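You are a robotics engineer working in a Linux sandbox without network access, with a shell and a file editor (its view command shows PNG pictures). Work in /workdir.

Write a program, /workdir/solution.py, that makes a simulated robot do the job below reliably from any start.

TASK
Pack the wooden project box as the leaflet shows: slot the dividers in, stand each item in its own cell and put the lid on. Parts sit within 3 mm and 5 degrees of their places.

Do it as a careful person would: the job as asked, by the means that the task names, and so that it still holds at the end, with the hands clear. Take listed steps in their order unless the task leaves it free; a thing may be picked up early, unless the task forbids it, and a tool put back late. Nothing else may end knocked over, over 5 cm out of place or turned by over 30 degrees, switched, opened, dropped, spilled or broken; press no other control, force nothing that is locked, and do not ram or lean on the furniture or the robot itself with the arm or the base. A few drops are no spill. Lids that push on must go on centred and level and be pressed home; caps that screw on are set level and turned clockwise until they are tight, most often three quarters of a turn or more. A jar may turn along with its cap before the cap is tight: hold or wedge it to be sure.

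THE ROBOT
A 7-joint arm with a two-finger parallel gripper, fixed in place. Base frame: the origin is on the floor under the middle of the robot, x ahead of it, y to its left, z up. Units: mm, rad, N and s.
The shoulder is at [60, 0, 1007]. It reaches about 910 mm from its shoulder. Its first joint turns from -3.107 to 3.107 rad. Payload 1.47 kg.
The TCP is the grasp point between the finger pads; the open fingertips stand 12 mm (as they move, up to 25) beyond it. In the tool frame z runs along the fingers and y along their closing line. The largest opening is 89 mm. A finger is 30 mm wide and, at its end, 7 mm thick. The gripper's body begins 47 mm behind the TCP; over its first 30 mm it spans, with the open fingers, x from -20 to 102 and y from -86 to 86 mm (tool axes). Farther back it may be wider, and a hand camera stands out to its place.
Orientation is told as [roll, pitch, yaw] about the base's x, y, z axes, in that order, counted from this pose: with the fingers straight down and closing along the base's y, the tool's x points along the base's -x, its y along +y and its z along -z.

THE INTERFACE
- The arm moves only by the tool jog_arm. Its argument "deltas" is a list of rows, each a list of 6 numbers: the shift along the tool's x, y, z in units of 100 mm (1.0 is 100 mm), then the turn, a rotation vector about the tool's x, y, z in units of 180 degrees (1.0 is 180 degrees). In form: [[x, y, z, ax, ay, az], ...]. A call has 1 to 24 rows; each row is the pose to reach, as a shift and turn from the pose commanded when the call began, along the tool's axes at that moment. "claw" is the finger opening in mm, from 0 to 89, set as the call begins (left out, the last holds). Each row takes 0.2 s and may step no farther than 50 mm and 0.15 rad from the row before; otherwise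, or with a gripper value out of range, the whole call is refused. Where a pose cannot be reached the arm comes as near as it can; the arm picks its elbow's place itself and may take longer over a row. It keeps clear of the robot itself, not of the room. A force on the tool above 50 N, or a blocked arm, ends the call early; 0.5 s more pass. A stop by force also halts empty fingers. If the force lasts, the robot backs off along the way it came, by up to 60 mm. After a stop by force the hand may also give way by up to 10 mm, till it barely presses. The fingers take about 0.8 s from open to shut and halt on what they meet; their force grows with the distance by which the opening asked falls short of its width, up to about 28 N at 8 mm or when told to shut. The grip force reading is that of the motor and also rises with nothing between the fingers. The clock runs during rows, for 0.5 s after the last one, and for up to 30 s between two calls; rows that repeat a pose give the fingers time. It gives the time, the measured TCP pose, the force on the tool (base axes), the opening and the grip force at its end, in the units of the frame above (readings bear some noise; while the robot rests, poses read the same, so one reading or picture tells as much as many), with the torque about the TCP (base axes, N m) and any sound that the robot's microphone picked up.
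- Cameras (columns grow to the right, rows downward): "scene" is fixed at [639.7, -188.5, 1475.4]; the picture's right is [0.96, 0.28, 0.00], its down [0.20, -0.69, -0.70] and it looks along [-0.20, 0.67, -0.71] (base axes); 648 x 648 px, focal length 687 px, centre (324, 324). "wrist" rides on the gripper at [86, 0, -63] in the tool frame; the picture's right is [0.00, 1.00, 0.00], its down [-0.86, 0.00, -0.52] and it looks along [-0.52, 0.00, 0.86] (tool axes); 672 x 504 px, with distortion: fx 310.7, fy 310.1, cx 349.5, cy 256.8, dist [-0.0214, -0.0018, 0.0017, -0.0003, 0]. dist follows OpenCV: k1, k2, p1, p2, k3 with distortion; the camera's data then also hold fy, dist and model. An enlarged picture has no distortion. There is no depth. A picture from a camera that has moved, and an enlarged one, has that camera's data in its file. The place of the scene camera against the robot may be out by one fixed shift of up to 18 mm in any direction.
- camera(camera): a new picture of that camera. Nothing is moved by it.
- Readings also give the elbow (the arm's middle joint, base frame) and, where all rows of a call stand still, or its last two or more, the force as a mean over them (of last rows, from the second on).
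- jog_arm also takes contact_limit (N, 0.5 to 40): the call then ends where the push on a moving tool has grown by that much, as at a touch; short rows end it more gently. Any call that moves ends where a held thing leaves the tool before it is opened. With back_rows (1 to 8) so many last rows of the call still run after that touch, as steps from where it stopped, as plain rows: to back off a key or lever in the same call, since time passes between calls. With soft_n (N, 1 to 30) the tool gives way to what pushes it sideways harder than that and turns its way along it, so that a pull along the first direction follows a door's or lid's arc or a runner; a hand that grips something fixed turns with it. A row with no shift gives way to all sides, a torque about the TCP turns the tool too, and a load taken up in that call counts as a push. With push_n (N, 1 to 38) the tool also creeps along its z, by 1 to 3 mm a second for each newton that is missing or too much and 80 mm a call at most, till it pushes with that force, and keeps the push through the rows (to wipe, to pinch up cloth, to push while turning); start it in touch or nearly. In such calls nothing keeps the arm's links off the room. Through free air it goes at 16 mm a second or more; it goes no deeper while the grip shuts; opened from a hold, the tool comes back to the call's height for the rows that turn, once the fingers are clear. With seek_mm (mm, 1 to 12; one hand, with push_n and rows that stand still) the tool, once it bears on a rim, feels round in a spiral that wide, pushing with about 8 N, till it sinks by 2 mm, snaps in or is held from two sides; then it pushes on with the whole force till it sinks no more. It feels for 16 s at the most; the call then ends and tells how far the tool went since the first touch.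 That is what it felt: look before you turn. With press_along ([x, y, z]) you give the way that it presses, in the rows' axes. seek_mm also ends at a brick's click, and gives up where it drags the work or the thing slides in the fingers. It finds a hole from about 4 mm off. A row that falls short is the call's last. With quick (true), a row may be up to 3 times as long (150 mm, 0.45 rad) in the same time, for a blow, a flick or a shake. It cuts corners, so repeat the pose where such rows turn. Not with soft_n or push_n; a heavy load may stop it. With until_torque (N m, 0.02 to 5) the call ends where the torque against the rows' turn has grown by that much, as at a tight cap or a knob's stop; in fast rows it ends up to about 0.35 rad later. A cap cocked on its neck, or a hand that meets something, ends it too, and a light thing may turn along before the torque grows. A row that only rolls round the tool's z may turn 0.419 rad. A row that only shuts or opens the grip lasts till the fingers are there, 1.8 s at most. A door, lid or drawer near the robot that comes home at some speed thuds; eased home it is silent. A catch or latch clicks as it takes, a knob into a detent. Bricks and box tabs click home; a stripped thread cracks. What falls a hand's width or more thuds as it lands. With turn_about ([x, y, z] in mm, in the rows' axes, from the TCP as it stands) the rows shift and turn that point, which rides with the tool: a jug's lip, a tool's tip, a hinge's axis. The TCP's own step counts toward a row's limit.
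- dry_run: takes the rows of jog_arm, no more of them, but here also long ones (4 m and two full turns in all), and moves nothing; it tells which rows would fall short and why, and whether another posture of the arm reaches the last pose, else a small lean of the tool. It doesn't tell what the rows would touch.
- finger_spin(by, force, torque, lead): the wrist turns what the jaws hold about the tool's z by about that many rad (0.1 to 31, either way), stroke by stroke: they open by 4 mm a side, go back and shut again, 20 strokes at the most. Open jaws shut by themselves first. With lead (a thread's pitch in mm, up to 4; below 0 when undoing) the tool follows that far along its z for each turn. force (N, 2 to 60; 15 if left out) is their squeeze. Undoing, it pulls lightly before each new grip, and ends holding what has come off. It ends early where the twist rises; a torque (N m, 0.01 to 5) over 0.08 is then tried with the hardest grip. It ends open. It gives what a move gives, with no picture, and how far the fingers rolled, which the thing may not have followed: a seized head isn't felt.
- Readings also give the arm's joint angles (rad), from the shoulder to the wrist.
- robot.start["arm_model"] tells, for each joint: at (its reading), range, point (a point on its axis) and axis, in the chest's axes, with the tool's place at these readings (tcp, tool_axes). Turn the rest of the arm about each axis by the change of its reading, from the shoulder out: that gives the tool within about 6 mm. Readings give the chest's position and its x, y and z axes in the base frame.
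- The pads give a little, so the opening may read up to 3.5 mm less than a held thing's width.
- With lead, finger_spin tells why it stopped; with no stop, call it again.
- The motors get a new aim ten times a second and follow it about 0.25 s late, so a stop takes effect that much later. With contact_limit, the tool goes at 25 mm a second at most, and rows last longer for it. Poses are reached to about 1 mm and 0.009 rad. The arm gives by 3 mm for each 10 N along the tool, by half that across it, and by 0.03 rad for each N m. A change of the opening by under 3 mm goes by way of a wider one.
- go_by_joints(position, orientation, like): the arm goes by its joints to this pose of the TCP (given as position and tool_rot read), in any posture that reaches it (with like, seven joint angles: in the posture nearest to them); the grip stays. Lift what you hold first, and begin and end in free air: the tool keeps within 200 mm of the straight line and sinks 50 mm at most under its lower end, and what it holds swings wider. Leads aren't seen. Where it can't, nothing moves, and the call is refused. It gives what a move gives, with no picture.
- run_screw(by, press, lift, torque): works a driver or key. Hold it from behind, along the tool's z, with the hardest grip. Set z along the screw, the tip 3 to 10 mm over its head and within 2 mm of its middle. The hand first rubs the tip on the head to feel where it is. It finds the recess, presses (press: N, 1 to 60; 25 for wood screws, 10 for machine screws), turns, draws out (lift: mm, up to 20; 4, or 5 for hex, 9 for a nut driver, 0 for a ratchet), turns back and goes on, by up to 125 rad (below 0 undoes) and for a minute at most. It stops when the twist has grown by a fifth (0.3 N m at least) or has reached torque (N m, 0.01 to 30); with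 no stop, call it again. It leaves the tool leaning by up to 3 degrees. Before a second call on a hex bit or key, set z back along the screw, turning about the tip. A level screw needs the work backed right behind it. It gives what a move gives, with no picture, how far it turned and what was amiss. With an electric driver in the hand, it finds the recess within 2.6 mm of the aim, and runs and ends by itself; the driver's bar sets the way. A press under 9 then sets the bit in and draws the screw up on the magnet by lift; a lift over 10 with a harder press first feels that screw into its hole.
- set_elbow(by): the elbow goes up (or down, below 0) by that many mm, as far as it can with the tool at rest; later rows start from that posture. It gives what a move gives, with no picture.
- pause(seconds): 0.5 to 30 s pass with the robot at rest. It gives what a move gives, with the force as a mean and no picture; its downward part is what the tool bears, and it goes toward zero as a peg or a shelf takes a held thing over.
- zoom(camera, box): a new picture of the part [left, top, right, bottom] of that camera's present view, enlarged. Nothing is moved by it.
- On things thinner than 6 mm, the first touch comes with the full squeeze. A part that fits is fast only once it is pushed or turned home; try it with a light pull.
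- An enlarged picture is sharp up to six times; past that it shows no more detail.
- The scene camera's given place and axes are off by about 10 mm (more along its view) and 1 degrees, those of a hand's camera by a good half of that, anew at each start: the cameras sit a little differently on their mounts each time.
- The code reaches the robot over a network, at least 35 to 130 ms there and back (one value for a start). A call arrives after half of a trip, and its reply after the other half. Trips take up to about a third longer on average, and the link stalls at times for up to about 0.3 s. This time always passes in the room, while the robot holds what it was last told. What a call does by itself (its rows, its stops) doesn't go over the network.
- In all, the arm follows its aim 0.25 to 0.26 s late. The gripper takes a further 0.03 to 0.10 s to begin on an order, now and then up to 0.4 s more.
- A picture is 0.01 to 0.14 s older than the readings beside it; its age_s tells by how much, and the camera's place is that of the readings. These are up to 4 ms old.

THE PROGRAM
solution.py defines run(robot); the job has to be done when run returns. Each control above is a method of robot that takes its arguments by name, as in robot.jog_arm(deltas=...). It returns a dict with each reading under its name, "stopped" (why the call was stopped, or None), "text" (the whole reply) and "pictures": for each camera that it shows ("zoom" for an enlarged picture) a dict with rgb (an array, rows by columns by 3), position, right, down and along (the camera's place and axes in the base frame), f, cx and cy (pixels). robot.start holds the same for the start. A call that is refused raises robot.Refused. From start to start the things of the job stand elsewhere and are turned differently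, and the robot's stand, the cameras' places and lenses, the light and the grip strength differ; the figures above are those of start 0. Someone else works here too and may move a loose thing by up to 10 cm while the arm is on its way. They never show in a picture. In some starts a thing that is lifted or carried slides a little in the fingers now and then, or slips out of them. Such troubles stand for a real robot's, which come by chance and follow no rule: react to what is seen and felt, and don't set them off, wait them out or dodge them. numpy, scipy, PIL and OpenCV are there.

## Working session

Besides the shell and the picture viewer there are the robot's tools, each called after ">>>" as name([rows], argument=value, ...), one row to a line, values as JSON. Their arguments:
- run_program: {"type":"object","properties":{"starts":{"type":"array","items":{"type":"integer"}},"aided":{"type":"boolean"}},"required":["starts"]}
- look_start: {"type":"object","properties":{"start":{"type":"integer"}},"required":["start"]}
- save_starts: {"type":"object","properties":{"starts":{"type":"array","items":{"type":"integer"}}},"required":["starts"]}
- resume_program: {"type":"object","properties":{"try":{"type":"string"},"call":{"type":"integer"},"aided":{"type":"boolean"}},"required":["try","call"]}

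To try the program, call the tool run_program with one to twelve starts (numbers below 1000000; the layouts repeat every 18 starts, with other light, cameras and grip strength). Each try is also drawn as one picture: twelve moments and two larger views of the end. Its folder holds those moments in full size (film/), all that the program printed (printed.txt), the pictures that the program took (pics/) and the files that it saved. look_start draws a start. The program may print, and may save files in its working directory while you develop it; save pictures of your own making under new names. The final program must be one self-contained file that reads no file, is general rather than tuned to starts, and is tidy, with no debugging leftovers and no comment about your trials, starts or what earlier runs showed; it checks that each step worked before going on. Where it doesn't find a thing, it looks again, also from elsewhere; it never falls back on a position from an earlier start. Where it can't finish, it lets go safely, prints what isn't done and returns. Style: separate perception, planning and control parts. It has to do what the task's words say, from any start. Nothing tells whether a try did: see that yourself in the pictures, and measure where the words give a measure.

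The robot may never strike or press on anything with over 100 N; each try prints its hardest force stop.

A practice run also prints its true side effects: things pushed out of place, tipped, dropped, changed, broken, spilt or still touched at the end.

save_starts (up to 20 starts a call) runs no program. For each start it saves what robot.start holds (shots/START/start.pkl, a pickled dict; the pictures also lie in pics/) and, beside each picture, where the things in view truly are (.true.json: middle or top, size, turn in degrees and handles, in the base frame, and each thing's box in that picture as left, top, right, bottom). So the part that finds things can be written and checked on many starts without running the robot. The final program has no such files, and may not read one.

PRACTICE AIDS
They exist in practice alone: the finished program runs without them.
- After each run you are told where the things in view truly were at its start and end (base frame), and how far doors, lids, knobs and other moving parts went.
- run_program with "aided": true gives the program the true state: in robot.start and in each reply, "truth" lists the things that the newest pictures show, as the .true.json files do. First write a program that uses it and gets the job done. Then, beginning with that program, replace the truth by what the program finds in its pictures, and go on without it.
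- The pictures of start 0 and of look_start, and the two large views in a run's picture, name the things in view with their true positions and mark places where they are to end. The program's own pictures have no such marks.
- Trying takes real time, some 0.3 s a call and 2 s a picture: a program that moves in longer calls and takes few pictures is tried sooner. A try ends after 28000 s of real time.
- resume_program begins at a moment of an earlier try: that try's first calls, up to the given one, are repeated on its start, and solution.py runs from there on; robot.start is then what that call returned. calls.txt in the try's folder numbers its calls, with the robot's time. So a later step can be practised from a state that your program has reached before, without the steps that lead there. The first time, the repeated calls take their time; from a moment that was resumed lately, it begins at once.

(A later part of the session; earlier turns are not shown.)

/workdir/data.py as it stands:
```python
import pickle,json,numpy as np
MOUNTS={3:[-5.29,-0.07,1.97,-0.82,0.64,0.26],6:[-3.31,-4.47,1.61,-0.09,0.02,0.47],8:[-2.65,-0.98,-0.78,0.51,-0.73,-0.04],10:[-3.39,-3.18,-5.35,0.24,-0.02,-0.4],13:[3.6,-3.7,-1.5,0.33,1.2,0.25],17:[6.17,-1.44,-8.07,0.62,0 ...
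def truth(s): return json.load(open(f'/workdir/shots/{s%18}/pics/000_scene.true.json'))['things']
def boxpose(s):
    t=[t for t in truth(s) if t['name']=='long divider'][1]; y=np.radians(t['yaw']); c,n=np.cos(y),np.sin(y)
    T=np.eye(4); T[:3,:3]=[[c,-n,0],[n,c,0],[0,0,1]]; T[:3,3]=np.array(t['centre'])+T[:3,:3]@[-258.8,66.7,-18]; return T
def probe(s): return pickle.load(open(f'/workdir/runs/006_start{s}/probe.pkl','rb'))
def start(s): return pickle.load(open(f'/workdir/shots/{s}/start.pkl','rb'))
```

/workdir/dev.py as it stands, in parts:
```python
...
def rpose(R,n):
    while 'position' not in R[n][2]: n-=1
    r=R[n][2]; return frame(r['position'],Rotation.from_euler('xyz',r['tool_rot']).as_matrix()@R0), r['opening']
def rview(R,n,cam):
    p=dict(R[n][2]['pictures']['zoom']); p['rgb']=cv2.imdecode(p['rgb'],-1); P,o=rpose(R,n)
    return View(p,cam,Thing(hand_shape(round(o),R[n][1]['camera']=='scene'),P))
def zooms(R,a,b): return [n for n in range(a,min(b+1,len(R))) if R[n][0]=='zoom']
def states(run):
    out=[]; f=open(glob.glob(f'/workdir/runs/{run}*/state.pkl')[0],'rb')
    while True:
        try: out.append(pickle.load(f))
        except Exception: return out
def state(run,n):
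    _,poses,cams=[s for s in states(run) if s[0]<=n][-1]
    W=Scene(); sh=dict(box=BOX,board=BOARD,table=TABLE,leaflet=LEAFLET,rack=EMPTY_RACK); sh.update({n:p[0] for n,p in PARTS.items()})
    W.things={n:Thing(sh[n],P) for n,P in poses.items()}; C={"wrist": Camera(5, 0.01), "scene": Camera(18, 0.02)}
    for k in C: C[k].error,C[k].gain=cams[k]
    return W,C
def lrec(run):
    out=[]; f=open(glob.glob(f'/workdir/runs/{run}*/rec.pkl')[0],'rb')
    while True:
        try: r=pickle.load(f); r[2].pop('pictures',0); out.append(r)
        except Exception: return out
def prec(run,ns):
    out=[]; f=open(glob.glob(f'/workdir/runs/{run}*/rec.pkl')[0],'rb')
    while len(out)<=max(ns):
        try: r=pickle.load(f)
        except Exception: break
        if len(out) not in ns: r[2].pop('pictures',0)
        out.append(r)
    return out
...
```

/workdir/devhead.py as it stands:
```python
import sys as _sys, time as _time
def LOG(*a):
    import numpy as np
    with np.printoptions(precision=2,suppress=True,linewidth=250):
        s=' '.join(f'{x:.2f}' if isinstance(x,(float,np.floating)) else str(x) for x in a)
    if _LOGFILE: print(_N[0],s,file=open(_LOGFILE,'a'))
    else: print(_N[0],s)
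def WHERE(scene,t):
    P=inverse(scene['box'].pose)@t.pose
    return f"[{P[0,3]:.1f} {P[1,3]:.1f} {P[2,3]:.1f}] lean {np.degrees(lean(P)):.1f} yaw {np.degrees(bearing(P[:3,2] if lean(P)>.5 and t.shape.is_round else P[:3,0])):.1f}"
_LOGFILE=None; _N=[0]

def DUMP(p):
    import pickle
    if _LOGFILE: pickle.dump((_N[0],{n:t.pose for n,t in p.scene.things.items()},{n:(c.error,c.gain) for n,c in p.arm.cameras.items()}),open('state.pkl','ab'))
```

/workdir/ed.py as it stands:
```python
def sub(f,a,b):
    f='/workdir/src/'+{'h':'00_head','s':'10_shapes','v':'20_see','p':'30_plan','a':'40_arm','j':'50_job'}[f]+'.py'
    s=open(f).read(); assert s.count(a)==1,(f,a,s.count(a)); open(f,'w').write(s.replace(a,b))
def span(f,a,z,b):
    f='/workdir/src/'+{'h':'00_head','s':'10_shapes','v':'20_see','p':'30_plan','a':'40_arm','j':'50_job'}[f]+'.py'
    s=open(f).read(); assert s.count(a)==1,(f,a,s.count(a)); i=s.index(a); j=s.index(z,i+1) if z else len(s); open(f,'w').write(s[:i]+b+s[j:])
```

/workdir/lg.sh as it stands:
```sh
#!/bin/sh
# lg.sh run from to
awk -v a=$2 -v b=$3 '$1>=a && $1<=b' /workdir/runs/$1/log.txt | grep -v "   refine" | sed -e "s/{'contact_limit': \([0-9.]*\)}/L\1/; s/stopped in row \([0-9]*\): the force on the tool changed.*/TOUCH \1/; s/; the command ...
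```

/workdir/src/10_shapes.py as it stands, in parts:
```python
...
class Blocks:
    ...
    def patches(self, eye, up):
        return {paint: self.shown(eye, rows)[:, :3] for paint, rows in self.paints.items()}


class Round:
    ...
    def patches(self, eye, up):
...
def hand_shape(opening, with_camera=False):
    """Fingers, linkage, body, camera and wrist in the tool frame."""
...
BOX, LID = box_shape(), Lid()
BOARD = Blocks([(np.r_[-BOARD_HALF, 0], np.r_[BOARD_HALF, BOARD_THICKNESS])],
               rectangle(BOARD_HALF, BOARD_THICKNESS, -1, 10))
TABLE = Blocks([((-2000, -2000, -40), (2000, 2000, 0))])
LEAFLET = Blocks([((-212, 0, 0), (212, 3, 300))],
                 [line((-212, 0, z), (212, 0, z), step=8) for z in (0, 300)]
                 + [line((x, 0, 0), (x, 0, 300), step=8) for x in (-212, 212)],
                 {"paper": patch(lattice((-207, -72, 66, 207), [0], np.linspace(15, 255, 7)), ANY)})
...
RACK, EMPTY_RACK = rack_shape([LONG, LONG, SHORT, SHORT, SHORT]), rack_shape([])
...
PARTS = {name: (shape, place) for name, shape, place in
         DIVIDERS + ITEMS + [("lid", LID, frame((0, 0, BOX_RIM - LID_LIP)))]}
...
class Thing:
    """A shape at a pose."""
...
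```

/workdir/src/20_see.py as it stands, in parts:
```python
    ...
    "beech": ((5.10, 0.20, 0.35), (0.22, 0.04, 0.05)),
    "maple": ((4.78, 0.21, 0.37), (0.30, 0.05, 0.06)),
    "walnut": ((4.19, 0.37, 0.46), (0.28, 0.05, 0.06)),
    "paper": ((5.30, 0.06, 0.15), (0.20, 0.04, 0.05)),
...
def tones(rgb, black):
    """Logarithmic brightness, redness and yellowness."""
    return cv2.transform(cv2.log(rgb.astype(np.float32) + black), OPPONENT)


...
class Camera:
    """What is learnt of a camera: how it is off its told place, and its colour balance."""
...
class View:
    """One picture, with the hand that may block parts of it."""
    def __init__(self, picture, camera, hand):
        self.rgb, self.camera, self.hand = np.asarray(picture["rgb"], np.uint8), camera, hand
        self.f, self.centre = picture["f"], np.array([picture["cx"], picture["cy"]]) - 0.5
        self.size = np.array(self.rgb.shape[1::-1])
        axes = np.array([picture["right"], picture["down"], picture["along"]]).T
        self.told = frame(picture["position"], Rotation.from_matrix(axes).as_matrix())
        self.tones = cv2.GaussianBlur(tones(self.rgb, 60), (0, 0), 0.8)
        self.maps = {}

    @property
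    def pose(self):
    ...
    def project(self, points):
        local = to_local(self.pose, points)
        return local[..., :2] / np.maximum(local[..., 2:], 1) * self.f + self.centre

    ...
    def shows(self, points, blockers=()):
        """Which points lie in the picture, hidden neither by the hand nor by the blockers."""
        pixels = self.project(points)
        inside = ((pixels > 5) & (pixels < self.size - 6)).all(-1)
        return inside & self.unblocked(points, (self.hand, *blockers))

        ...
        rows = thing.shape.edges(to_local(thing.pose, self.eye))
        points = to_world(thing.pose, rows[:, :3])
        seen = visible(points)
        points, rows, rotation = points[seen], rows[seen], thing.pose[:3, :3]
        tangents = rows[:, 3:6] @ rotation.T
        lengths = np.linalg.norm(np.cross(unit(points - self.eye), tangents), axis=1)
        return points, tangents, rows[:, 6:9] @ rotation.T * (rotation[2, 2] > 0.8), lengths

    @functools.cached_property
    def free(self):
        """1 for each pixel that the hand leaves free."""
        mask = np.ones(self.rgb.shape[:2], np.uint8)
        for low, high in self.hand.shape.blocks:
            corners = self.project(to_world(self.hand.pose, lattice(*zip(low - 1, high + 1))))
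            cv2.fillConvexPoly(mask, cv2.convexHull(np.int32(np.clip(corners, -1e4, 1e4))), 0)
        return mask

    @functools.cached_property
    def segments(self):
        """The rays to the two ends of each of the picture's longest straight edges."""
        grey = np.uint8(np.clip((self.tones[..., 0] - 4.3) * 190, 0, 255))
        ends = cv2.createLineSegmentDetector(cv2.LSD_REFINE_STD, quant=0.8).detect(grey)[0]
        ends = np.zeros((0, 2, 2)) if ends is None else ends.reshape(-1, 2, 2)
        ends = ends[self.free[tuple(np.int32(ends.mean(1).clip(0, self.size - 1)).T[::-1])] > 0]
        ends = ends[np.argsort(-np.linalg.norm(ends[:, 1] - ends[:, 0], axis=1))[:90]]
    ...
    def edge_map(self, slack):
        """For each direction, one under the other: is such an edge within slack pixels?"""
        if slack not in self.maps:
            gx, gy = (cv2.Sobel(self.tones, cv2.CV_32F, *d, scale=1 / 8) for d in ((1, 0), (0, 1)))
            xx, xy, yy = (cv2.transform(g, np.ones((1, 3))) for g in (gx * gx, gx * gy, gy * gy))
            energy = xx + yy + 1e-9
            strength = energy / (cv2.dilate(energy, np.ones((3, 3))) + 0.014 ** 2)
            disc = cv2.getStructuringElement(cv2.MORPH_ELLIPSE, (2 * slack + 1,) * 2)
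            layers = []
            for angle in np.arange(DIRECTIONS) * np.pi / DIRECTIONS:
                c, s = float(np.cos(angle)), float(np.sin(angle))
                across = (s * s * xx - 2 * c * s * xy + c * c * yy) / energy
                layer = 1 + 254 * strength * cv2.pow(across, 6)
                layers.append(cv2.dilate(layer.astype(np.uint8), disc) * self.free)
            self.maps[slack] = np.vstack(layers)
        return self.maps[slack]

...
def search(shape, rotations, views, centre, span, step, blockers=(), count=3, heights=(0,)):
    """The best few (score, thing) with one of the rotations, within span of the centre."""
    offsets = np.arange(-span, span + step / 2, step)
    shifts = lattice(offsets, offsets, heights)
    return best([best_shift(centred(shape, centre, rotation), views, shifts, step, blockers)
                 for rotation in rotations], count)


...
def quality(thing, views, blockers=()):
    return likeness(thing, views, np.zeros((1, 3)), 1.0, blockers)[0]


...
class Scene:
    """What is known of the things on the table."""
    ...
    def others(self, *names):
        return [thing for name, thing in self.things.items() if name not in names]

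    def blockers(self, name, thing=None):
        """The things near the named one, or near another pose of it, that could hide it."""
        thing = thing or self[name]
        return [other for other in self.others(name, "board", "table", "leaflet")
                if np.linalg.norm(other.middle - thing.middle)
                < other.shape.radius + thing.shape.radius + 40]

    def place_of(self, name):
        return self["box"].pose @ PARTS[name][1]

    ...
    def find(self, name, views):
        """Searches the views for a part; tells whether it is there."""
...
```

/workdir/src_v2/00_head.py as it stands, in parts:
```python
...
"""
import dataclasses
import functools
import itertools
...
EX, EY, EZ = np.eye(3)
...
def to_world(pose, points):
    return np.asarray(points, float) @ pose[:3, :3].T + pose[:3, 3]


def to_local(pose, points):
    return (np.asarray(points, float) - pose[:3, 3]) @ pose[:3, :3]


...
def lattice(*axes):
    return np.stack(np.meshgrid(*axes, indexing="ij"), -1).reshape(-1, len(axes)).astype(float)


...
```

View /workdir/v/a.png

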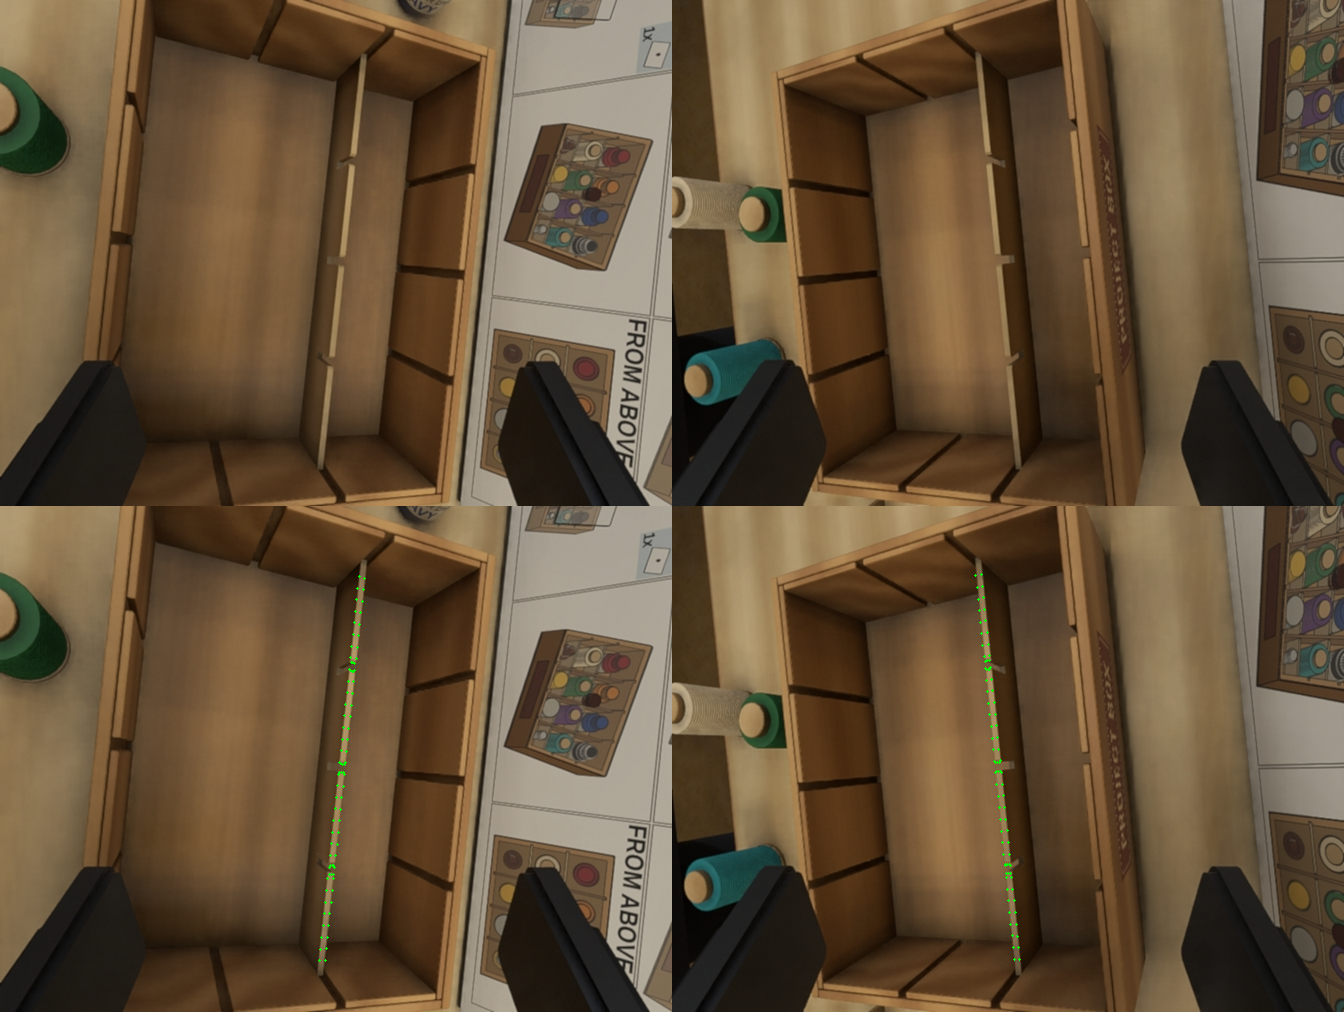

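```bash
cd /workdir && sh lg.sh 012_start5 78 100 | cut -c1-150; echo ...; sh lg.sh 012_start5 101 170 | grep -v jog | tr '\n' ';' | cut -c1-1500; echo; sh lg.sh 012_start4 197 215| cut -c1-150;  sh lg.sh 012_start4 216 277 | grep -v jog | tr '\n' ';' | cut -c1-1500
```

```text
78 posture
78 move long divider 1 w 3.00 tilt 44.88 0.00 cost 7.18 to [0.0 25.0 5.0] lean 0.0 yaw 180.0
79 jog 181.90 12 [494.8 462.1 887.3] err [0.5 0. 0.6] [-2. 1. 2.] F [-0.1 -0.2 -0.4] [-0.01, 0.02, 0.02] w 29.70 0.00 
80 jog 183.60 5 [469.1 486.7 851.5] err [-0.2 -0.3 0.2] [-5. 1. 2.] F [-0.7 0.5 -0.3] [0.0, -0.01, 0.02] w 29.70 0.10 
81 jog 185.80 8 L5 [451.9 503.1 829.] err [0.1 -1.3 2.5] [-1. -1. -0.] F [0.7 -1. 2.9] [0.06, 0.08, 0.02] w 29.80 1.20 
82 jog 187.80 7 [451.3 504.4 846.9] err [-0.5 0. 0.4] [-1. -1. -2.] F [-0.1 -0.3 -0.2] [0.01, 0.0, -0.01] w 29.70 0.10 
83 jog 189.40 3 [451.3 504.5 847.3] err [-0.5 0.1 0.8] [-0. -0. -0.] F [0.33 -0.1 0.56] [0.02, 0.05, 0.0] w 3.60 25.60 
84 jog 191.20 6 [452.1 505.4 858.9] err [0.3 1. 0.4] [-2. -2. -0.] F [-0.2 -0.1 -0.3] [0.01, 0.01, -0.02] w 3.30 25.70 
84 grip long divider 1 3.30 3.00
85 jog 193.00 6 [450.2 505.6 943.7] err [-1.6 1.2 0.2] [-1. -1. -0.] F [-0.6 -0.7 0.4] [-0.01, -0.01, 0.03] w 3.30 25.60 
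86 jog 198.50 24 [463.1 526.4 887.2] err [-0.2 -0.6 0.7] [-2. 5. -3.] F [-1.1 -0.3 -1.3] [0.02, -0.02, -0.01] w 3.30 25.20 
87 jog 199.50 2 [462.9 526.4 883.5] err [-0.4 -0.6 0.1] [-2. 5. -3.] F [0. -0.8 -0.3] [0.0, 0.02, -0.02] w 3.30 24.60 
88 watch [-0.4 -0.2 0.0] lean 0.0 yaw -0.0 0.90
89 jog 200.80 2 [463. 526.5 883.7] err [-0. -0.6 0.3] [-1. 4. -3.] F [-0.3 -0.3 -0.3] [0.02, -0.04, 0.04] w 3.30 25.40 
90 jog 202.70 24 L4 [463.5 526.5 877.7] err [0.5 -0.6 0.1] [1. 1. -4.] F [0. -0.3 0.9] [-0.09, -0.09, 0.01] w 3.30 24.80 TOUCH 7
90 work [-0.78 -0.13 -79.34] 79.34
91 jog 205.30 10 [462.2 527.5 877.1] err [-0.8 0.4 0.9] [3. 3. -4.] F [-0.5 0.9 2.] [0.03, 0.07, -0.01] w 3.30 24.90 
92 jog 206.60 24 L4 [462.6 528. 876.9] err [-0.4 0.9 0.7] [3. 3. -4.] F [0.1 1.1 2.] [0.06, 0.02, -0.03] w 2.60 24.60 TOUCH 3
92 work [0.92 0.29 -78.54] 78.54
93 jog 209.30 10 [462.5 528.1 876.9] err [0.3 0.1 1.5] [0. 3. -4.] F [-0.3 0.1 1.] [0.02, 0.0, 0.0] w 3.30 25.10 
94 jog 210.60 24 L4 [462.1 528.2 876.6] err [-0.1 0.2 1.2] [2. 2. -6.] F [1.5 -0.1 0.4] [0.07, 0.01, -0.02] w 3.30 24.90 TOUCH 3
94 work [1.42 0.08 -78.24] 78.24
95 jog 213.20 10 [463.4 526.1 877.3] err [-0.5 -0.2 2.2] [0. 0. 1.] F [-0.9 1.2 0.8] [-0.01, 0.01, 0.03] w 3.30 24.80 
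96 jog 214.40 24 L4 [463.8 526.5 877.2] err [-0.1 0.2 2.1] [-1. 1. -1.] F [-1.6 0.6 0.8] [-0.01, -0.04, -0.02] w 3.30 24.90 TOUCH 3
96 work [-0.99 0.08 -78.84] 78.84
97 jog 217.10 10 [462.7 526. 877.4] err [0.6 -0.2 1.7] [1. 1. 1.] F [0. -0.3 1.6] [0.02, 0.03, 0.04] w 2.80 24.80 
98 jog 218.40 24 L4 [463.2 526.5 877.3] err [1.1 0.3 1.6] [-1. 1. 1.] F [-0.7 -0.2 0.6] [0.05, 0.02, -0.01] w 3.20 25.30 TOUCH 4
98 work [-0.56 -0.34 -78.94] 78.94
99 jog 221.10 10 [464.6 528.1 877.2] err [0.6 -0. 1.4] [-1. -1. -1.] F [0.4 -0.7 0.5] [0.01, 0.0, -0.02] w 3.20 24.80 
100 jog 222.40 24 L4 [464.3 528. 877.1] err [0.3 -0.1 1.3] [2. -2. 1.] F [0.1 -0.8 -0.1] [0.02, 0.05, 0.01] w 3.20 25.40 TOUCH 3
100 work [-0.28 1.5 -78.74] 78.74
...
102 work [2.48 -0.56 -49.94] 49.94;104 work [2.62 0.43 -49.44] 49.44;106 work [4.25 0.65 -49.44] 49.44;108 work [1.84 -0.34 -48.74] 48.74;110 work [2.41 -1.05 -48.94] 48.94;112 work [2.55 1.92 -49.14] 49.14;114 work [5.52 0.64 -49.24] 49.24;116 work [-0.28 -0.06 -48.04] 48.04;118 work [6.79 1.07 -49.04] 49.04;120 work [-1.48 0.86 -47.64] 47.64;123 watch [0.0 0.3 0.0] lean 0.0 yaw -0.1 0.90;125 work [-0.09 -0.16 -47.74] 47.74;127 work [-0.65 0.41 -47.34] 47.34;129 work [0.41 0.2 -47.64] 47.64;131 work [-1.36 1.68 -47.24] 47.24;133 work [-0.59 -1.08 -47.34] 47.34;135 work [-0.58 1.33 -47.14] 47.14;137 work [2.32 0.55 -47.44] 47.44;139 work [-2.49 0.55 -46.84] 46.84;141 work [3.87 0.97 -47.34] 47.34;143 work [-3.91 0.27 -46.14] 46.14;148 work [1.63 -0.32 -25.82] 25.82;150 work [-0.28 0.03 -14.22] 14.22;152 work [0.5 -0.75 -14.12] 14.12;154 work [1.49 -0.46 -14.12] 14.12;156 work [-0.35 0.67 -14.02] 14.02;158 work [0.99 -1.52 -14.12] 14.12;160 work [-0.07 0.95 -13.92] 13.92;162 work [3.18 -0.47 -14.12] 14.12;164 work [-2.76 -0.32 -14.12] 14.12;166 work [4.67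 -0.68 -14.12] 14.12;168 work [-3.89 -0.17 -13.92] 13.92;169 TROUBLE long divider 1 it met something on the way down;

197 confirm short divider 1 2 0.53 [31.6 -1.0 72.8] lean 90.1 yaw 89.7
197 move short divider 1 w 3.00 tilt 45.09 0.00 cost 6.83 to [-52.0 0.0 5.0] lean 0.0 yaw 90.0
198 jog 409.70 24 [378.5 345.6 906.9] err [-0.4 1.4 0.9] [0. -0. 3.] F [-0.1 -0.6 0.2] [0.04, -0.01, 0.03] w 30.20 0.20 
199 jog 413.10 14 [361.1 381.6 886.1] err [0.3 0.2 -0.5] [4. 0. -3.] F [-0.4 0.7 0.2] [-0.03, 0.0, 0.02] w 30.20 0.10 
200 jog 414.80 5 [386.4 355.3 851.7] err [0.9 -0.8 0.4] [3. -1. -3.] F [0. -0.3 -0.4] [0.0, 0.01, 0.01] w 30.20 0.10 
201 jog 417.00 8 L5 [402.8 339. 828.6] err [0. 0.7 2.] [5. -2. -3.] F [-0.2 0.9 1.8] [-0.02, -0.02, 0.03] w 30.20 0.40 
202 jog 419.00 7 [402.4 338.8 847.6] err [-0.4 0.5 1.] [1. -1. -3.] F [-0.1 1.1 1.1] [0.02, 0.0, -0.01] w 30.20 0.00 
203 jog 420.60 3 [402.3 338.8 847.8] err [-0.5 0.5 1.2] [-0. 0. -2.] F [0.29 -0.13 0.46] [-0.11, -0.01, 0.02] w 3.70 25.30 
204 jog 422.40 6 [402.3 338.9 859.4] err [-0.5 0.6 0.8] [3. 0. -3.] F [1.1 0. -0.1] [0.01, 0.04, 0.0] w 3.20 24.50 
204 grip short divider 1 3.20 3.00
205 jog 424.20 6 [402.7 339.9 944.3] err [-0.1 1.6 0.7] [3. 0. -3.] F [-0.2 0.3 -0.6] [-0.01, 0.0, 0.03] w 3.20 25.30 
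206 jog 429.60 24 [379. 362.9 896.1] err [-0.4 0.3 0.2] [1. -1. 3.] F [-0.2 0.4 0.4] [-0.01, -0.01, -0.01] w 3.20 25.30 
207 jog 432.00 9 [374.4 368.8 882.7] err [1.3 -0.4 -0.2] [4. 1. 3.] F [-0.4 -0.4 0.5] [-0.03, -0.03, -0.01] w 3.20 24.90 
208 watch [-0.3 0.3 0.0] lean 0.0 yaw -0.0 0.88
209 jog 433.20 2 [374.4 368.9 882.9] err [1.3 -0.6 0.] [4. 1. 3.] F [-0.3 0.9 0.] [-0.03, -0.01, -0.05] w 3.20 24.60 
210 jog 435.00 24 L4 [373.7 370.1 875.6] err [0.6 0.6 0.] [4. 1. 3.] F [-0.1 0.5 0.5] [0.0, -0.02, 0.03] w 3.20 24.60 TOUCH 6
210 work [0.85 0.02 -77.72] 77.72
211 jog 437.60 10 [373.7 370.4 874.3] err [0.6 0.9 0.2] [8. -2. 5.] F [0.3 0.1 2.4] [0.15, -0.11, 0.0] w 3.20 24.60 
212 jog 440.00 24 L4 [372.7 370.2 859.9] err [-0.4 0.7 -0.1] [3. 1. 5.] F [-0.8 0.3 0.1] [0.02, -0.06, 0.02] w 3.20 24.60 TOUCH 9
212 work [0.21 -0.76 -62.02] 62.02
213 jog 442.60 10 [373.1 369.9 859.6] err [0. 0.4 1.2] [-1. -1. -4.] F [-1.2 -0.9 2.9] [0.04, -0.02, 0.01] w 3.20 24.50 
214 jog 443.80 24 L4 [373.1 369.4 859.5] err [0. -0.1 1.1] [-3. 0. -4.] F [-0.3 -1.3 0.6] [-0.01, 0.0, -0.03] w 3.20 25.00 TOUCH 3
214 work [-0.07 0.09 -61.62] 61.62
215 jog 446.40 10 [373.2 370.5 860.] err [-0.7 0.1 2.] [-3. 0. -4.] F [-0.5 -0.6 1.5] [-0.02, 0.0, -0.02] w 3.20 25.10 
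216 work [0.84 -0.83 -62.22] 62.22;218 work [-1.28 -0.12 -61.52] 61.52;220 work [0.56 -1.39 -52.22] 52.22;222 work [-0.78 -1.75 -51.22] 51.22;224 work [0.49 -2.03 -51.32] 51.32;226 work [-1.14 -1.96 -50.82] 50.82;228 work [0.35 -2.88 -51.32] 51.32;230 work [0.7 -0.83 -51.32] 51.32;232 work [3.32 -1.46 -51.42] 51.42;234 work [-2.41 -1.68 -49.52] 49.52;236 work [3.11 -1.54 -49.32] 49.32;238 work [-3.68 -2.24 -47.62] 47.62;240 work [-3.33 -1.32 -45.42] 45.42;242 work [-3.26 -1.53 -44.92] 44.92;244 work [-6.23 -1.82 -45.42] 45.42;248 watch [-3.6 3.3 0.0] lean 0.0 yaw -0.3 0.91;254 box again [-0.0 -0.2 0.0] lean 0.0 yaw -0.0 [409.69 337.61 749.13] 0.67;256 work [-0.78 0.4 -50.92] 50.92;258 work [-0.5 -0.31 -50.72] 50.72;260 work [1.48 -0.33 -50.52] 50.52;262 work [-1.99 -0.23 -49.42] 49.42;264 work [-0.79 -1.3 -49.52] 49.52;266 work [-0.57 0.47 -49.12] 49.12;268 work [2.54 0.02 -49.72] 49.72;270 work [-2.41 0.05 -48.72] 48.72;272 work [3.17 -0.62 -49.02] 49.02;274 work [-4.11 -0.36 -48.32] 48.32;276 TROUBLE short divider 1 it slipped out of the fingers;
```

```bash
cd /workdir && grep -h "slipped" -B4 runs/00[7-9]*/log.txt runs/01[01]*/log.txt | cut -c1-170 | head -70; grep -c "^[0-9]* grip" runs/00[7-9]*/log.txt runs/01[01]*/log.txt
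```

```text
112    jog 222.00 3 {} [517.9 301.9 793.3] err [ 0.9  0.3 -0.1] [ 0. -3.  0.] F [ 0.22 -0.21 -0.12] [0.01, -0.07, -0.09] w 3.00 18.30 q [ 0.3  1.9 -0.2  0.8]   
112 grip short divider 1 3.00 3.00
114 hold short divider 1 0.58 moved 9.95 [-9.46 -0.11 -1.52] [-0.03  0.38 -0.45]
115    jog 224.10 6 {} [516.8 302.3 878.4] err [-0.2  0.7  0. ] [ 2. -2.  2.] F [-0.1  0.4  0.6] [-0.01, -0.03, 0.01] w 0.00 17.00 q [ 0.4  1.8 -0.1  0.9]   
116 TROUBLE short divider 1 it slipped out of the fingers
--
400    jog 728.20 3 {} [599.9 -55.5 789. ] err [-0.5  0.3 -0.3] [6. 4. 2.] F [0.23 0.14 0.  ] [0.0, -0.02, 0.0] w 2.40 17.90 q [-0.3  1.9  0.2  0.7]   
400 grip short divider 3 2.40 3.00
402 hold short divider 3 0.76 moved 0.60 [-0.34 -0.12  0.11] [-0.04  0.09 -0.22]
403    jog 730.50 6 {} [600.6 -55.9 875. ] err [ 0.2 -0.1  0.7] [1. 6. 2.] F [-0.5 -0.6 -0.1] [0.01, -0.01, 0.02] w 0.00 15.50 q [-0.3  1.9  0.1  0.9] stopped in row 6: t
404 TROUBLE short divider 3 it slipped out of the fingers
--
415 grip short divider 3 2.80 3.00
417 hold short divider 3 0.74 moved 0.42 [-0.16 -0.11  0.07] [-0.03  0.   -0.19]
418    jog 749.60 6 {} [600.5 -55.8 874.2] err [-0.  -0.3 -0.1] [1. 1. 4.] F [ 0.1 -0.4 -0.5] [-0.02, 0.03, -0.03] w 2.80 18.20 q [-0.5  1.9  0.2  0.9]   
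419    jog 753.30 24 {} [594.  127.4 898.9] err [ 1.2 -0.  -0.4] [4. 7. 4.] F [-0.9  1.2  0.5] [-0.16, -0.08, 0.02] w 0.00 16.80 q [-0.3  1.8  0.1  1. ] stopped in row 16
420 TROUBLE short divider 3 it slipped out of the fingers
--
1155    jog 2092.10 18 {'contact_limit': 5} [571.9 171.9 888.8] err [ 0.3 -0.1  0. ] [ 1.  4. -3.] F [-0.5  0.3 -0.5] [0.06, -0.03, -0.01] w 17.50 21.00 q [ 0.1  1.9 -0. 
1155 stand [ 0.28 -0.07 68.2 ]
1156    jog 2093.30 3 {} [571.8 171.7 905.2] err [ 0.2 -0.3 -0.4] [ 0.  6. -3.] F [ 1.2  0.4 -1.2] [0.02, 0.02, 0.0] w 17.50 21.10 q [ 0.1  1.8 -0.   1. ]   
1157    jog 2098.40 22 {} [362.2 527.3 901.6] err [0.8 0.8 1. ] [-1.  3.  0.] F [-0.3  1.1  0.2] [0.01, 0.02, 0.0] w 0.00 12.50 q [ 0.4  1.5 -0.2  1.1]  heard: thud 
1158 TROUBLE leather stamp it slipped out of the fingers
--
970 grip rivet tin 36.30 36.00
971 hold rivet tin 0.70 moved 0.86 [-0.39  0.1   0.67] [-0.02  0.11 -0.  ]
972    jog 1708.30 6 {} [297.9 623.2 892.1] err [ 1.5 -0.   0.2] [ 3.  1. -2.] F [ 0.   0.2 -1.3] [0.01, 0.0, 0.02] w 36.30 27.30 q [2.6 1.1 0.4 1.3]   
973    jog 1710.50 19 {} [315.9 603.1 917.6] err [0. 0. 0.] [0. 0. 0.] F [2.1 0.  0.1] [0.05, 0.21, -0.02] w 0.20 22.70 q [2.6 1.2 0.4 1.3] stopped in row 8: the held thi
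974 TROUBLE rivet tin it slipped out of the fingers
--
199    jog 434.00 8 {'contact_limit': 5} [232.1 502.8 820.4] err [ 0.2 -0.1 -0.2] [ 2. -1.  2.] F [ 0.4 -0.1  0.5] [0.0, -0.01, -0.01] w 40.70 0.00 q [-0.1  2.   0.   0.8
200    jog 435.50 3 {} [232.1 502.7 820.4] err [ 0.2 -0.2 -0.2] [ 2. -1.  2.] F [-0.07 -0.28  0.2 ] [-0.04, 0.02, 0.02] w 23.00 28.30 q [-0.1  2.   0.   0.8]   
200 grip blue bottle 23.00 23.20
201    jog 437.30 6 {} [231.6 503.  904.9] err [-0.3  0.1 -0.7] [ 2. -1.  2.] F [ 1.1  0.1 -0.1] [0.01, 0.0, 0.03] w 0.10 18.70 q [-0.1  1.9  0.   1. ]   
201 TROUBLE blue bottle it slipped out of the fingers
runs/007_start8/log.txt:15
runs/008_start19/log.txt:36
runs/008_start20/log.txt:26
runs/008_start21/log.txt:43
runs/008_start22/log.txt:44
runs/008_start24/log.txt:35
runs/008_start35/log.txt:39
runs/009_start19/log.txt:0
runs/009_start22/log.txt:0
runs/009_start35/log.txt:0
runs/010_start20/log.txt:1
runs/010_start24/log.txt:1
runs/011_start20/log.txt:18
runs/011_start24/log.txt:23
```

```bash
cd /workdir && cat > k.py <<'E'
import re,glob,collections
D=collections.defaultdict(lambda: ([],[]))
for f in sorted(glob.glob('runs/008*/log.txt')+glob.glob('runs/01[12]*/log.txt')):
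    for l in open(f):
        m=re.match(r'\d+ confirm (.*) (\d) ([\d.]+) \[(\S+) (\S+) (\S+)\] lean (\S+)',l)
        if m and float(m[7])<3:
            x,y,z=map(float,m.group(4,5,6)); inb=abs(x)<90 and abs(y)<60
            D[re.sub(r' \d','',m[1])][inb].append(float(m[3]))
for k,(a,b) in D.items(): print(f'{k:15}','out',sorted(a)[:5],len(a),' in',sorted(b)[:8],len(b))
E
python3 k.py; ls runs; du -sh runs; df -h /workdir | tail -1
```

```text
long divider    out [0.0, 0.0, 0.0, 0.0, 0.0] 41  in [0.34, 0.37, 0.37, 0.44, 0.45, 0.45, 0.5, 0.51] 11
short divider   out [0.0, 0.0, 0.0, 0.0, 0.04] 78  in [0.0, 0.0, 0.23, 0.24, 0.25, 0.31, 0.54, 0.57] 52
red bottle      out [0.69, 0.7, 0.71, 0.72, 0.72] 19  in [0.58, 0.6, 0.63, 0.63, 0.64, 0.65, 0.66, 0.69] 9
orange bottle   out [0.64, 0.67, 0.67, 0.71, 0.71] 10  in [0.51, 0.53, 0.54, 0.55, 0.57, 0.57, 0.57, 0.58] 40
blue bottle     out [0.01, 0.03, 0.65, 0.66, 0.71] 16  in [0.56, 0.58, 0.6, 0.61, 0.61, 0.61, 0.61, 0.62] 53
black bottle    out [0.03, 0.06, 0.6, 0.6, 0.6] 42  in [0.5, 0.52, 0.55, 0.57, 0.58, 0.59, 0.59, 0.6] 17
cream spool     out [0.59, 0.64, 0.67, 0.67, 0.68] 13  in [0.61, 0.62, 0.63, 0.65, 0.65, 0.65, 0.66, 0.66] 19
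green spool     out [0.03, 0.73, 0.73, 0.76, 0.76] 9  in [0.49, 0.68, 0.7, 0.71, 0.71, 0.71, 0.72, 0.72] 12
purple spool    out [0.63, 0.65, 0.68, 0.68, 0.69] 29  in [0.53, 0.54, 0.65, 0.66, 0.68, 0.69, 0.7, 0.7] 13
teal spool      out [0.0, 0.69, 0.71, 0.77, 0.78] 19  in [0.54, 0.64, 0.65, 0.68, 0.68, 0.69, 0.71, 0.73] 20
edge slicker    out [0.0, 0.0, 0.47, 0.48, 0.55] 15  in [0.39, 0.41, 0.52, 0.53, 0.57, 0.59, 0.59, 0.6] 13
beeswax stick   out [0.71, 0.74, 0.76, 0.77, 0.77] 31  in [0.61, 0.69, 0.71, 0.72, 0.72, 0.73, 0.76] 7
rivet tin       out [0.01, 0.01, 0.02, 0.7, 0.73] 41  in [0.68, 0.71, 0.74, 0.81, 0.81, 0.82, 0.82, 0.82] 17
leather stamp   out [0.7, 0.7, 0.7, 0.71, 0.72] 30  in [0.46, 0.48, 0.49, 0.49, 0.5, 0.51, 0.51, 0.51] 18
lid             out [0.56, 0.56, 0.57, 0.58, 0.58] 75  in [0.64, 0.65, 0.66] 3
002_start0
003_start0
004_start0
005_start0
006_start10
006_start13
006_start17
006_start3
006_start6
006_start8
007_start8
008_start19
008_start20
008_start21
008_start22
008_start24
008_start35
009_start19
009_start22
009_start35
010_start20
010_start24
011_start20
011_start24
012_start1
012_start2
012_start4
012_start5
012_start7
2.8G	runs
/dev/vda        252G  4.2G   77G   6% /
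```

```bash
cd /workdir && ls runs/008_start19 && cat > ds.py <<'E'
"""Dataset of in-box confirmations from recorded runs."""
from dev import *
import re,os
SH=dict(box=BOX,board=BOARD,table=TABLE,leaflet=LEAFLET,rack=EMPTY_RACK); SH.update({n:p[0] for n,p in PARTS.items()})
def make(run):
    want={}
    for l in open(f'/workdir/runs/{run}/log.txt'):
        m=re.match(r'(\d+) confirm (.*) (\d) ([\d.]+) \[(\S+) (\S+) (\S+)\] lean (\S+)',l)
        if m and float(m[8])<3 and float(m[4])>.3 and m[2] not in want and np.linalg.norm(np.array(m.group(5,6,7),float)-PARTS[m[2]][1][:3,3])<3: want[m[2]]=(int(m[1]),int(m[3]))
    if not want: return []
    L=lrec(run); ns={k:[i for i in zooms(L,n-12,n) if L[i][1]['camera']=='wrist'][-c:] for k,(n,c) in want.items()}
    R=prec(run,set(sum(ns.values(),[]))); S=states(run); out=[]
    for k,(n,c) in want.items():
        out.append((run,k,[s for s in S if s[0]<n-1][-1],[(R[i][2]['pictures']['zoom'],rpose(R,i)) for i in ns[k]]))
    return out
def load(pat='*',names=None):
    for f in sorted(glob.glob(f'/workdir/v/ds_{pat}.pkl')):
        for run,k,(_,poses,cams),pics in pickle.load(open(f,'rb')):
            if names and not re.search(names,k): continue
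            W=Scene(); W.things={n:Thing(SH[n],P) for n,P in poses.items()}; c=Camera(5,.01); c.error,c.gain=cams['wrist']
            W.things[k]=Thing(SH[k],W.place_of(k))
            yield run,k,W,[View(dict(p,rgb=cv2.imdecode(p['rgb'],-1)),c,Thing(hand_shape(round(o)),P)) for p,(P,o) in pics]
if __name__=='__main__':
    for d in sorted(glob.glob('/workdir/runs/*/state.pkl')):
        run=d.split('/')[-2]; f=f'/workdir/v/ds_{run}.pkl'
        if not os.path.exists(f): x=make(run); pickle.dump(x,open(f,'wb')); print(run,len(x))
E
time python3 ds.py; cat > k.py <<'E'
from ds import *
ims=[]
for run,k,W,V in load(names='divider'):
    t=W[k]; B=W.blockers(k); o=[]
    for v in V:
        for p,sp in t.shape.patches(to_local(t.pose,v.eye),EZ).items():
            sp=to_world(t.pose,sp); sp=sp[v.shows(sp,B)]; px=v.project(sp).astype(int)
            if len(px): o.append(np.median(tones(cv2.blur(v.rgb,(3,3))*v.camera.gain,20)[px[:,1],px[:,0]],0))
    if k[-1]=='1' or k[0]=='l': print(run,k,round(quality(t,V,B),2),*o)
E
python3 k.py
```

```text
calls.txt
film
film.png
log.txt
pics
printed.txt
rec.pkl
solution.py
state.pkl
008_start19 9
008_start20 4
008_start21 8
008_start22 10
008_start24 9
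008_start35 13
010_start20 0
010_start24 0
011_start20 17
011_start24 17
012_start1 0
012_start2 0
012_start4 2
012_start5 1
012_start7 1
008_start19 short divider 1 0.6 [3.91 0.45 0.5 ] [4.29 0.45 0.53]
008_start20 short divider 1 0.86
008_start21 short divider 1 0.86
008_start22 short divider 1 0.72 [4.14 0.42 0.47] [4.25 0.44 0.54]
008_start24 short divider 1 0.68 [3.96 0.44 0.48] [4.18 0.45 0.54]
008_start35 short divider 1 0.56 [3.88 0.49 0.59] [4.22 0.42 0.5 ]
011_start20 long divider 1 0.44 [4.6  0.26 0.38] [4.07 0.37 0.54]
011_start20 long divider 2 0.45 [4.38 0.3  0.43] [4.25 0.33 0.48]
011_start24 long divider 1 0.74 [4.74 0.27 0.39]
011_start24 long divider 2 0.42 [4.48 0.33 0.46] [4.34 0.32 0.48]
011_start24 short divider 1 0.76 [3.98 0.42 0.47] [4.05 0.42 0.49]
012_start4 long divider 1 0.49 [4.18 0.38 0.55] [4.65 0.25 0.38]
012_start4 long divider 2 0.51 [4.31 0.32 0.48] [4.49 0.29 0.42]
012_start5 long divider 1 0.49 [4.48 0.29 0.41] [4.34 0.29 0.44]
012_start7 long divider 1 0.37 [4.36 0.29 0.41] [4.06 0.36 0.52]
real	0m1.720s
user	0m1.060s
sys	0m0.685s
```

```bash
cd /workdir && cat > e.py <<'E'
from ed import *
sub('v','''    "maple": ((4.78, 0.21, 0.37), (0.30, 0.05, 0.06)),
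    "walnut": ((4.19, 0.37, 0.46), (0.28, 0.05, 0.06)),''','''    "maple": ((4.60, 0.26, 0.42), (0.42, 0.08, 0.09)),
    "walnut": ((4.15, 0.40, 0.49), (0.30, 0.06, 0.07)),''')
sub('h','import dataclasses\n','import copy\nimport dataclasses\n')
sub('v','''        self.maps = {}

''','''        self.maps, self.heeded = {}, np.ones(self.rgb.shape[:2], np.float32)

''')
sub('v','''    @functools.cached_property
    def free(self):
        """1 for each pixel that the hand leaves free."""
        mask = np.ones(self.rgb.shape[:2], np.uint8)
        for low, high in self.hand.shape.blocks:
            corners = self.project(to_world(self.hand.pose, lattice(*zip(low - 1, high + 1))))
            cv2.fillConvexPoly(mask, cv2.convexHull(np.int32(np.clip(corners, -1e4, 1e4))), 0)
        return mask
''','''    def corners(self, thing, margin=0):
        """The pixels of the eight corners of each of the thing's blocks."""
        points = [lattice(*zip(low - margin, high + margin)) for low, high in thing.shape.blocks]
        return np.int32(self.project(to_world(thing.pose, points)).clip(-1e4, 1e4).round())

    def apart_from(self, things):
        """The same view, blind to the straight edges of these things."""
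        view = copy.copy(self)
        view.maps, view.heeded = {}, self.heeded.copy()
        round_trip = [0, 1, 3, 2, 0, 4, 5, 1, 5, 7, 3, 7, 6, 2, 6, 4]
        for thing in things:
            if not thing.shape.is_round:
                cv2.polylines(view.heeded, list(self.corners(thing)[:, round_trip].copy()), False, 0, 3)
        return view

    @functools.cached_property
    def free(self):
        """1 for each pixel that the hand leaves free."""
        mask = np.ones(self.rgb.shape[:2], np.uint8)
        for corners in self.corners(self.hand, 1):
            cv2.fillConvexPoly(mask, cv2.convexHull(corners), 0)
        return mask
''')
sub('v','strength = energy / (','strength = self.heeded * energy / (')
E
python3 e.py; cat > fd.py <<'E'
"""Replays every divider/any search of aided runs against the truth."""
from dev import *
import re
KIND={'long':'long divider','short':'short divider'}
def cases(run,pat='divider',first=False):
    L=lrec(run); last=None
    for l in open(f'/workdir/runs/{run}/log.txt'):
        if ' DROP ' in l: last=None
        m=re.match(r'(\d+) find (\D*\d?) [\d.]+ ',l)
        if m and re.search(pat,m[2]) and int(m[1])>30 and not(first and last==m[2]):
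            n=int(m[1]); last=m[2]; ns=[]
            for i in reversed(zooms(L,n-14,n)):
                if L[i][1]['box']!=[0,0,672,504]: break
                ns.append(i)
            yield n,m[2].strip(),ns,L
def true_of(L,n,name,W):
    out=[]
    for i in range(n,n-10,-1):
        T=L[i][2].get('truth') or []
        T=T['things'] if isinstance(T,dict) else T
        for t in T:
            if t['name'].split()[-1] in name and ('divider' not in name or t['name'][:4]==name[:4]):
                c=np.array(t.get('centre',t.get('top')),float)
                if all(np.linalg.norm(o.middle-c)>6 for k,o in W.things.items() if k!=name) and all(np.linalg.norm(c-o)>3 for o in out): out.append(c)
    return out
if __name__=='__main__':
  LOG=lambda *a:0
  for run in sys.argv[1:]:
    prev=0
    for n,name,ns,L in cases(run):
        ns=[i for i in ns if i>prev][:5]; prev=n
        if not ns: continue
        W,C=state(run,n); R=prec(run,ns); V=[rview(R,i,C['wrist']) for i in ns]; T=true_of(L,n,name,W); o=[]
        for masked in (0,1):
            W.things.pop(name,None); t0=time.time()
            U=[v.apart_from(W.others('table')) for v in V] if masked else V
            ok=W.find(name,U)
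            o.append(f"{quality(W[name],U,W.blockers(name)):.2f} err {min([np.linalg.norm(W[name].middle-c) for c in T],default=-1):.0f} {time.time()-t0:.0f}s" if ok else 'none')
        print(run,n,name,len(V),[to_local(W['box'].pose,c).round() for c in T],'|',' | '.join(o),flush=True)
E
(timeout 560 python3 fd.py 012_start1 012_start2 012_start4 > /tmp/a.txt 2>&1 &) ; timeout 560 python3 fd.py 012_start5 012_start7 | head -12; cat /tmp/a.txt
```

```text
0    refine long divider 1 [(0.0, '[1.3 79.5 0.0] lean 0.0 yaw -179.7'), (0.41, '[1.6 83.1 55.4] lean 10.8 yaw -179.9')]
0    refine long divider 1 [(0.31, '[4.1 73.6 5.0] lean 0.0 yaw 176.7'), (0.29, '[5.2 75.8 51.9] lean 7.6 yaw 174.9')]
0    refine long divider 1 [(0.25, '[32.7 -8.6 6.5] lean 90.0 yaw 172.8'), (0.55, '[32.2 -8.1 43.5] lean 87.7 yaw 172.4')]
0    refine long divider 1 [(0.0, '[3.2 78.4 0.0] lean 0.0 yaw -1.3'), (0.37, '[2.5 80.2 62.4] lean 14.2 yaw -2.1')]
0    refine long divider 1 [(0.28, '[32.3 -9.8 6.5] lean 90.0 yaw -8.2'), (0.55, '[32.0 -8.0 43.6] lean 87.5 yaw -7.6')]
0 find long divider 1 0.55 [32.2 -8.1 43.5] lean 87.7 yaw 172.4
0    refine long divider 1 [(0.25, '[32.7 -8.6 6.5] lean 90.0 yaw 172.8'), (0.53, '[32.2 -8.1 43.5] lean 87.7 yaw 172.4')]
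0    refine long divider 1 [(0.31, '[37.6 24.6 6.5] lean 90.0 yaw -9.2'), (0.52, '[32.0 -8.0 43.6] lean 87.6 yaw -7.6')]
0    refine long divider 1 [(0.24, '[32.7 -9.0 6.5] lean 90.0 yaw 173.0'), (0.53, '[32.2 -8.1 43.6] lean 87.7 yaw 172.4')]
0    refine long divider 1 [(0.3, '[37.5 25.4 6.5] lean 90.0 yaw -8.6'), (0.52, '[32.0 -8.0 43.6] lean 87.5 yaw -7.6')]
0    refine long divider 1 [(0.15, '[18.0 72.3 5.0] lean 0.0 yaw 180.0'), (0.15, '[17.0 76.3 70.7] lean 8.4 yaw -179.9')]
0 find long divider 1 0.53 [32.2 -8.1 43.5] lean 87.7 yaw 172.4
0    refine long divider 1 [(0.17, '[5.9 -77.8 0.0] lean 0.0 yaw -177.0'), (0.07, '[7.8 -74.6 30.9] lean 0.5 yaw -178.7')]
0    refine long divider 1 [(0.36, '[287.5 47.5 0.0] lean 0.0 yaw 174.4'), (0.36, '[295.5 57.1 -6.4] lean 25.3 yaw 174.5')]
0    refine long divider 1 [(0.25, '[-6.7 132.8 0.0] lean 0.0 yaw 179.6'), (0.37, '[-7.9 123.5 36.2] lean 150.7 yaw 179.6')]
0    refine long divider 1 [(0.45, '[0.3 -87.1 0.0] lean 0.0 yaw -179.8'), (0.11, '[-5.3 -87.6 11.3] lean 17.2 yaw -179.5')]
0    refine long divider 1 [(0.16, '[310.9 -99.7 0.0] lean 0.0 yaw 0.2'), (0.48, '[310.9 -105.5 1.0] lean 13.5 yaw -0.2')]
0 find long divider 1 0.45 [0.3 -87.1 0.0] lean 0.0 yaw -179.8
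0    refine long divider 1 [(0.17, '[301.3 220.6 0.0] lean 0.0 yaw -5.8'), (0.41, '[299.0 227.3 -14.2] lean 38.1 yaw -6.5')]
0    refine long divider 1 [(0.13, '[108.4 13.8 6.5] lean 90.0 yaw -57.5'), (0.4, '[76.1 -6.0 72.2] lean 89.7 yaw -56.8')]
0    refine long divider 1 [(0.13, '[107.9 13.3 6.5] lean 90.0 yaw -57.9'), (0.41, '[76.0 -5.9 72.3] lean 90.0 yaw -56.8')]
0    refine long divider 1 [(0.24, '[572.4 166.8 -9.0] lean 0.0 yaw 176.9'), (0.38, '[568.4 155.1 27.5] lean 146.0 yaw 175.3')]
0    refine long divider 1 [(0.13, '[108.9 14.0 6.5] lean 90.0 yaw -57.7'), (0.4, '[76.0 -6.0 72.3] lean 89.8 yaw -56.8')]
0 find long divider 1 0.41 [76.0 -5.9 72.3] lean 90.0 yaw -56.8
012_start1 45 long divider 1 3 [array([91.,  4., 72.]), array([ 80.,  -3., 108.])] | 0.45 err 139 4s | 0.48 err 0 4s
0    refine long divider 1 [(0.0, '[5.5 83.1 0.0] lean 0.0 yaw -2.3'), (0.34, '[3.8 85.1 50.4] lean 18.5 yaw -1.1')]
0    refine long divider 1 [(0.16, '[69.4 0.8 6.5] lean 90.0 yaw -49.3'), (0.55, '[70.6 0.3 71.7] lean 89.8 yaw -49.1')]
0    refine long divider 1 [(0.16, '[69.9 0.1 6.5] lean 90.0 yaw -49.4'), (0.55, '[70.6 0.3 71.7] lean 89.7 yaw -49.1')]
0    refine long divider 1 [(0.17, '[70.2 -0.2 6.5] lean 90.0 yaw -49.4'), (0.55, '[70.6 0.3 71.7] lean 89.8 yaw -49.1')]
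0    refine long divider 1 [(0.16, '[69.5 0.7 6.5] lean 90.0 yaw -49.3'), (0.55, '[70.6 0.3 71.8] lean 89.8 yaw -49.1')]
0 find long divider 1 0.55 [70.6 0.3 71.7] lean 89.8 yaw -49.1
0    refine long divider 1 [(0.16, '[70.2 -0.2 6.5] lean 90.0 yaw -49.4'), (0.47, '[70.6 0.3 71.7] lean 89.8 yaw -49.1')]
0    refine long divider 1 [(0.15, '[69.5 0.7 6.5] lean 90.0 yaw -49.3'), (0.47, '[70.6 0.3 71.7] lean 89.7 yaw -49.1')]
0    refine long divider 1 [(0.17, '[70.3 -0.4 6.5] lean 90.0 yaw -49.4'), (0.47, '[70.6 0.3 71.7] lean 89.8 yaw -49.1')]
0    refine long divider 1 [(0.16, '[70.2 -0.2 6.5] lean 90.0 yaw -49.4'), (0.47, '[70.6 0.3 71.7] lean 89.7 yaw -49.1')]
0    refine long divider 1 [(0.16, '[70.3 -0.2 6.5] lean 90.0 yaw -49.3'), (0.47, '[70.6 0.3 71.7] lean 89.7 yaw -49.1')]
0 find long divider 1 0.47 [70.6 0.3 71.7] lean 89.8 yaw -49.1
012_start2 47 long divider 1 3 [array([ 57., -13.,  71.]), array([ 73.,  -1., 107.])] | 0.64 err 1 4s | 0.55 err 1 4sTraceback (most recent call last):
  File "/workdir/fd.py", line 39, in <module>
    print(run,n,name,len(V),[to_local(W['box'].pose,c).round() for c in T],'|',' | '.join(o),flush=True)
    ~~~~~^^^^^^^^^^^^^^^^^^^^^^^^^^^^^^^^^^^^^^^^^^^^^^^^^^^^^^^^^^^^^^^^^^^^^^^^^^^^^^^^^^^^^^^^^^^^^^^
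BrokenPipeError: [Errno 32] Broken pipe
Exception ignored on flushing sys.stdout:
BrokenPipeError: [Errno 32] Broken pipe
```

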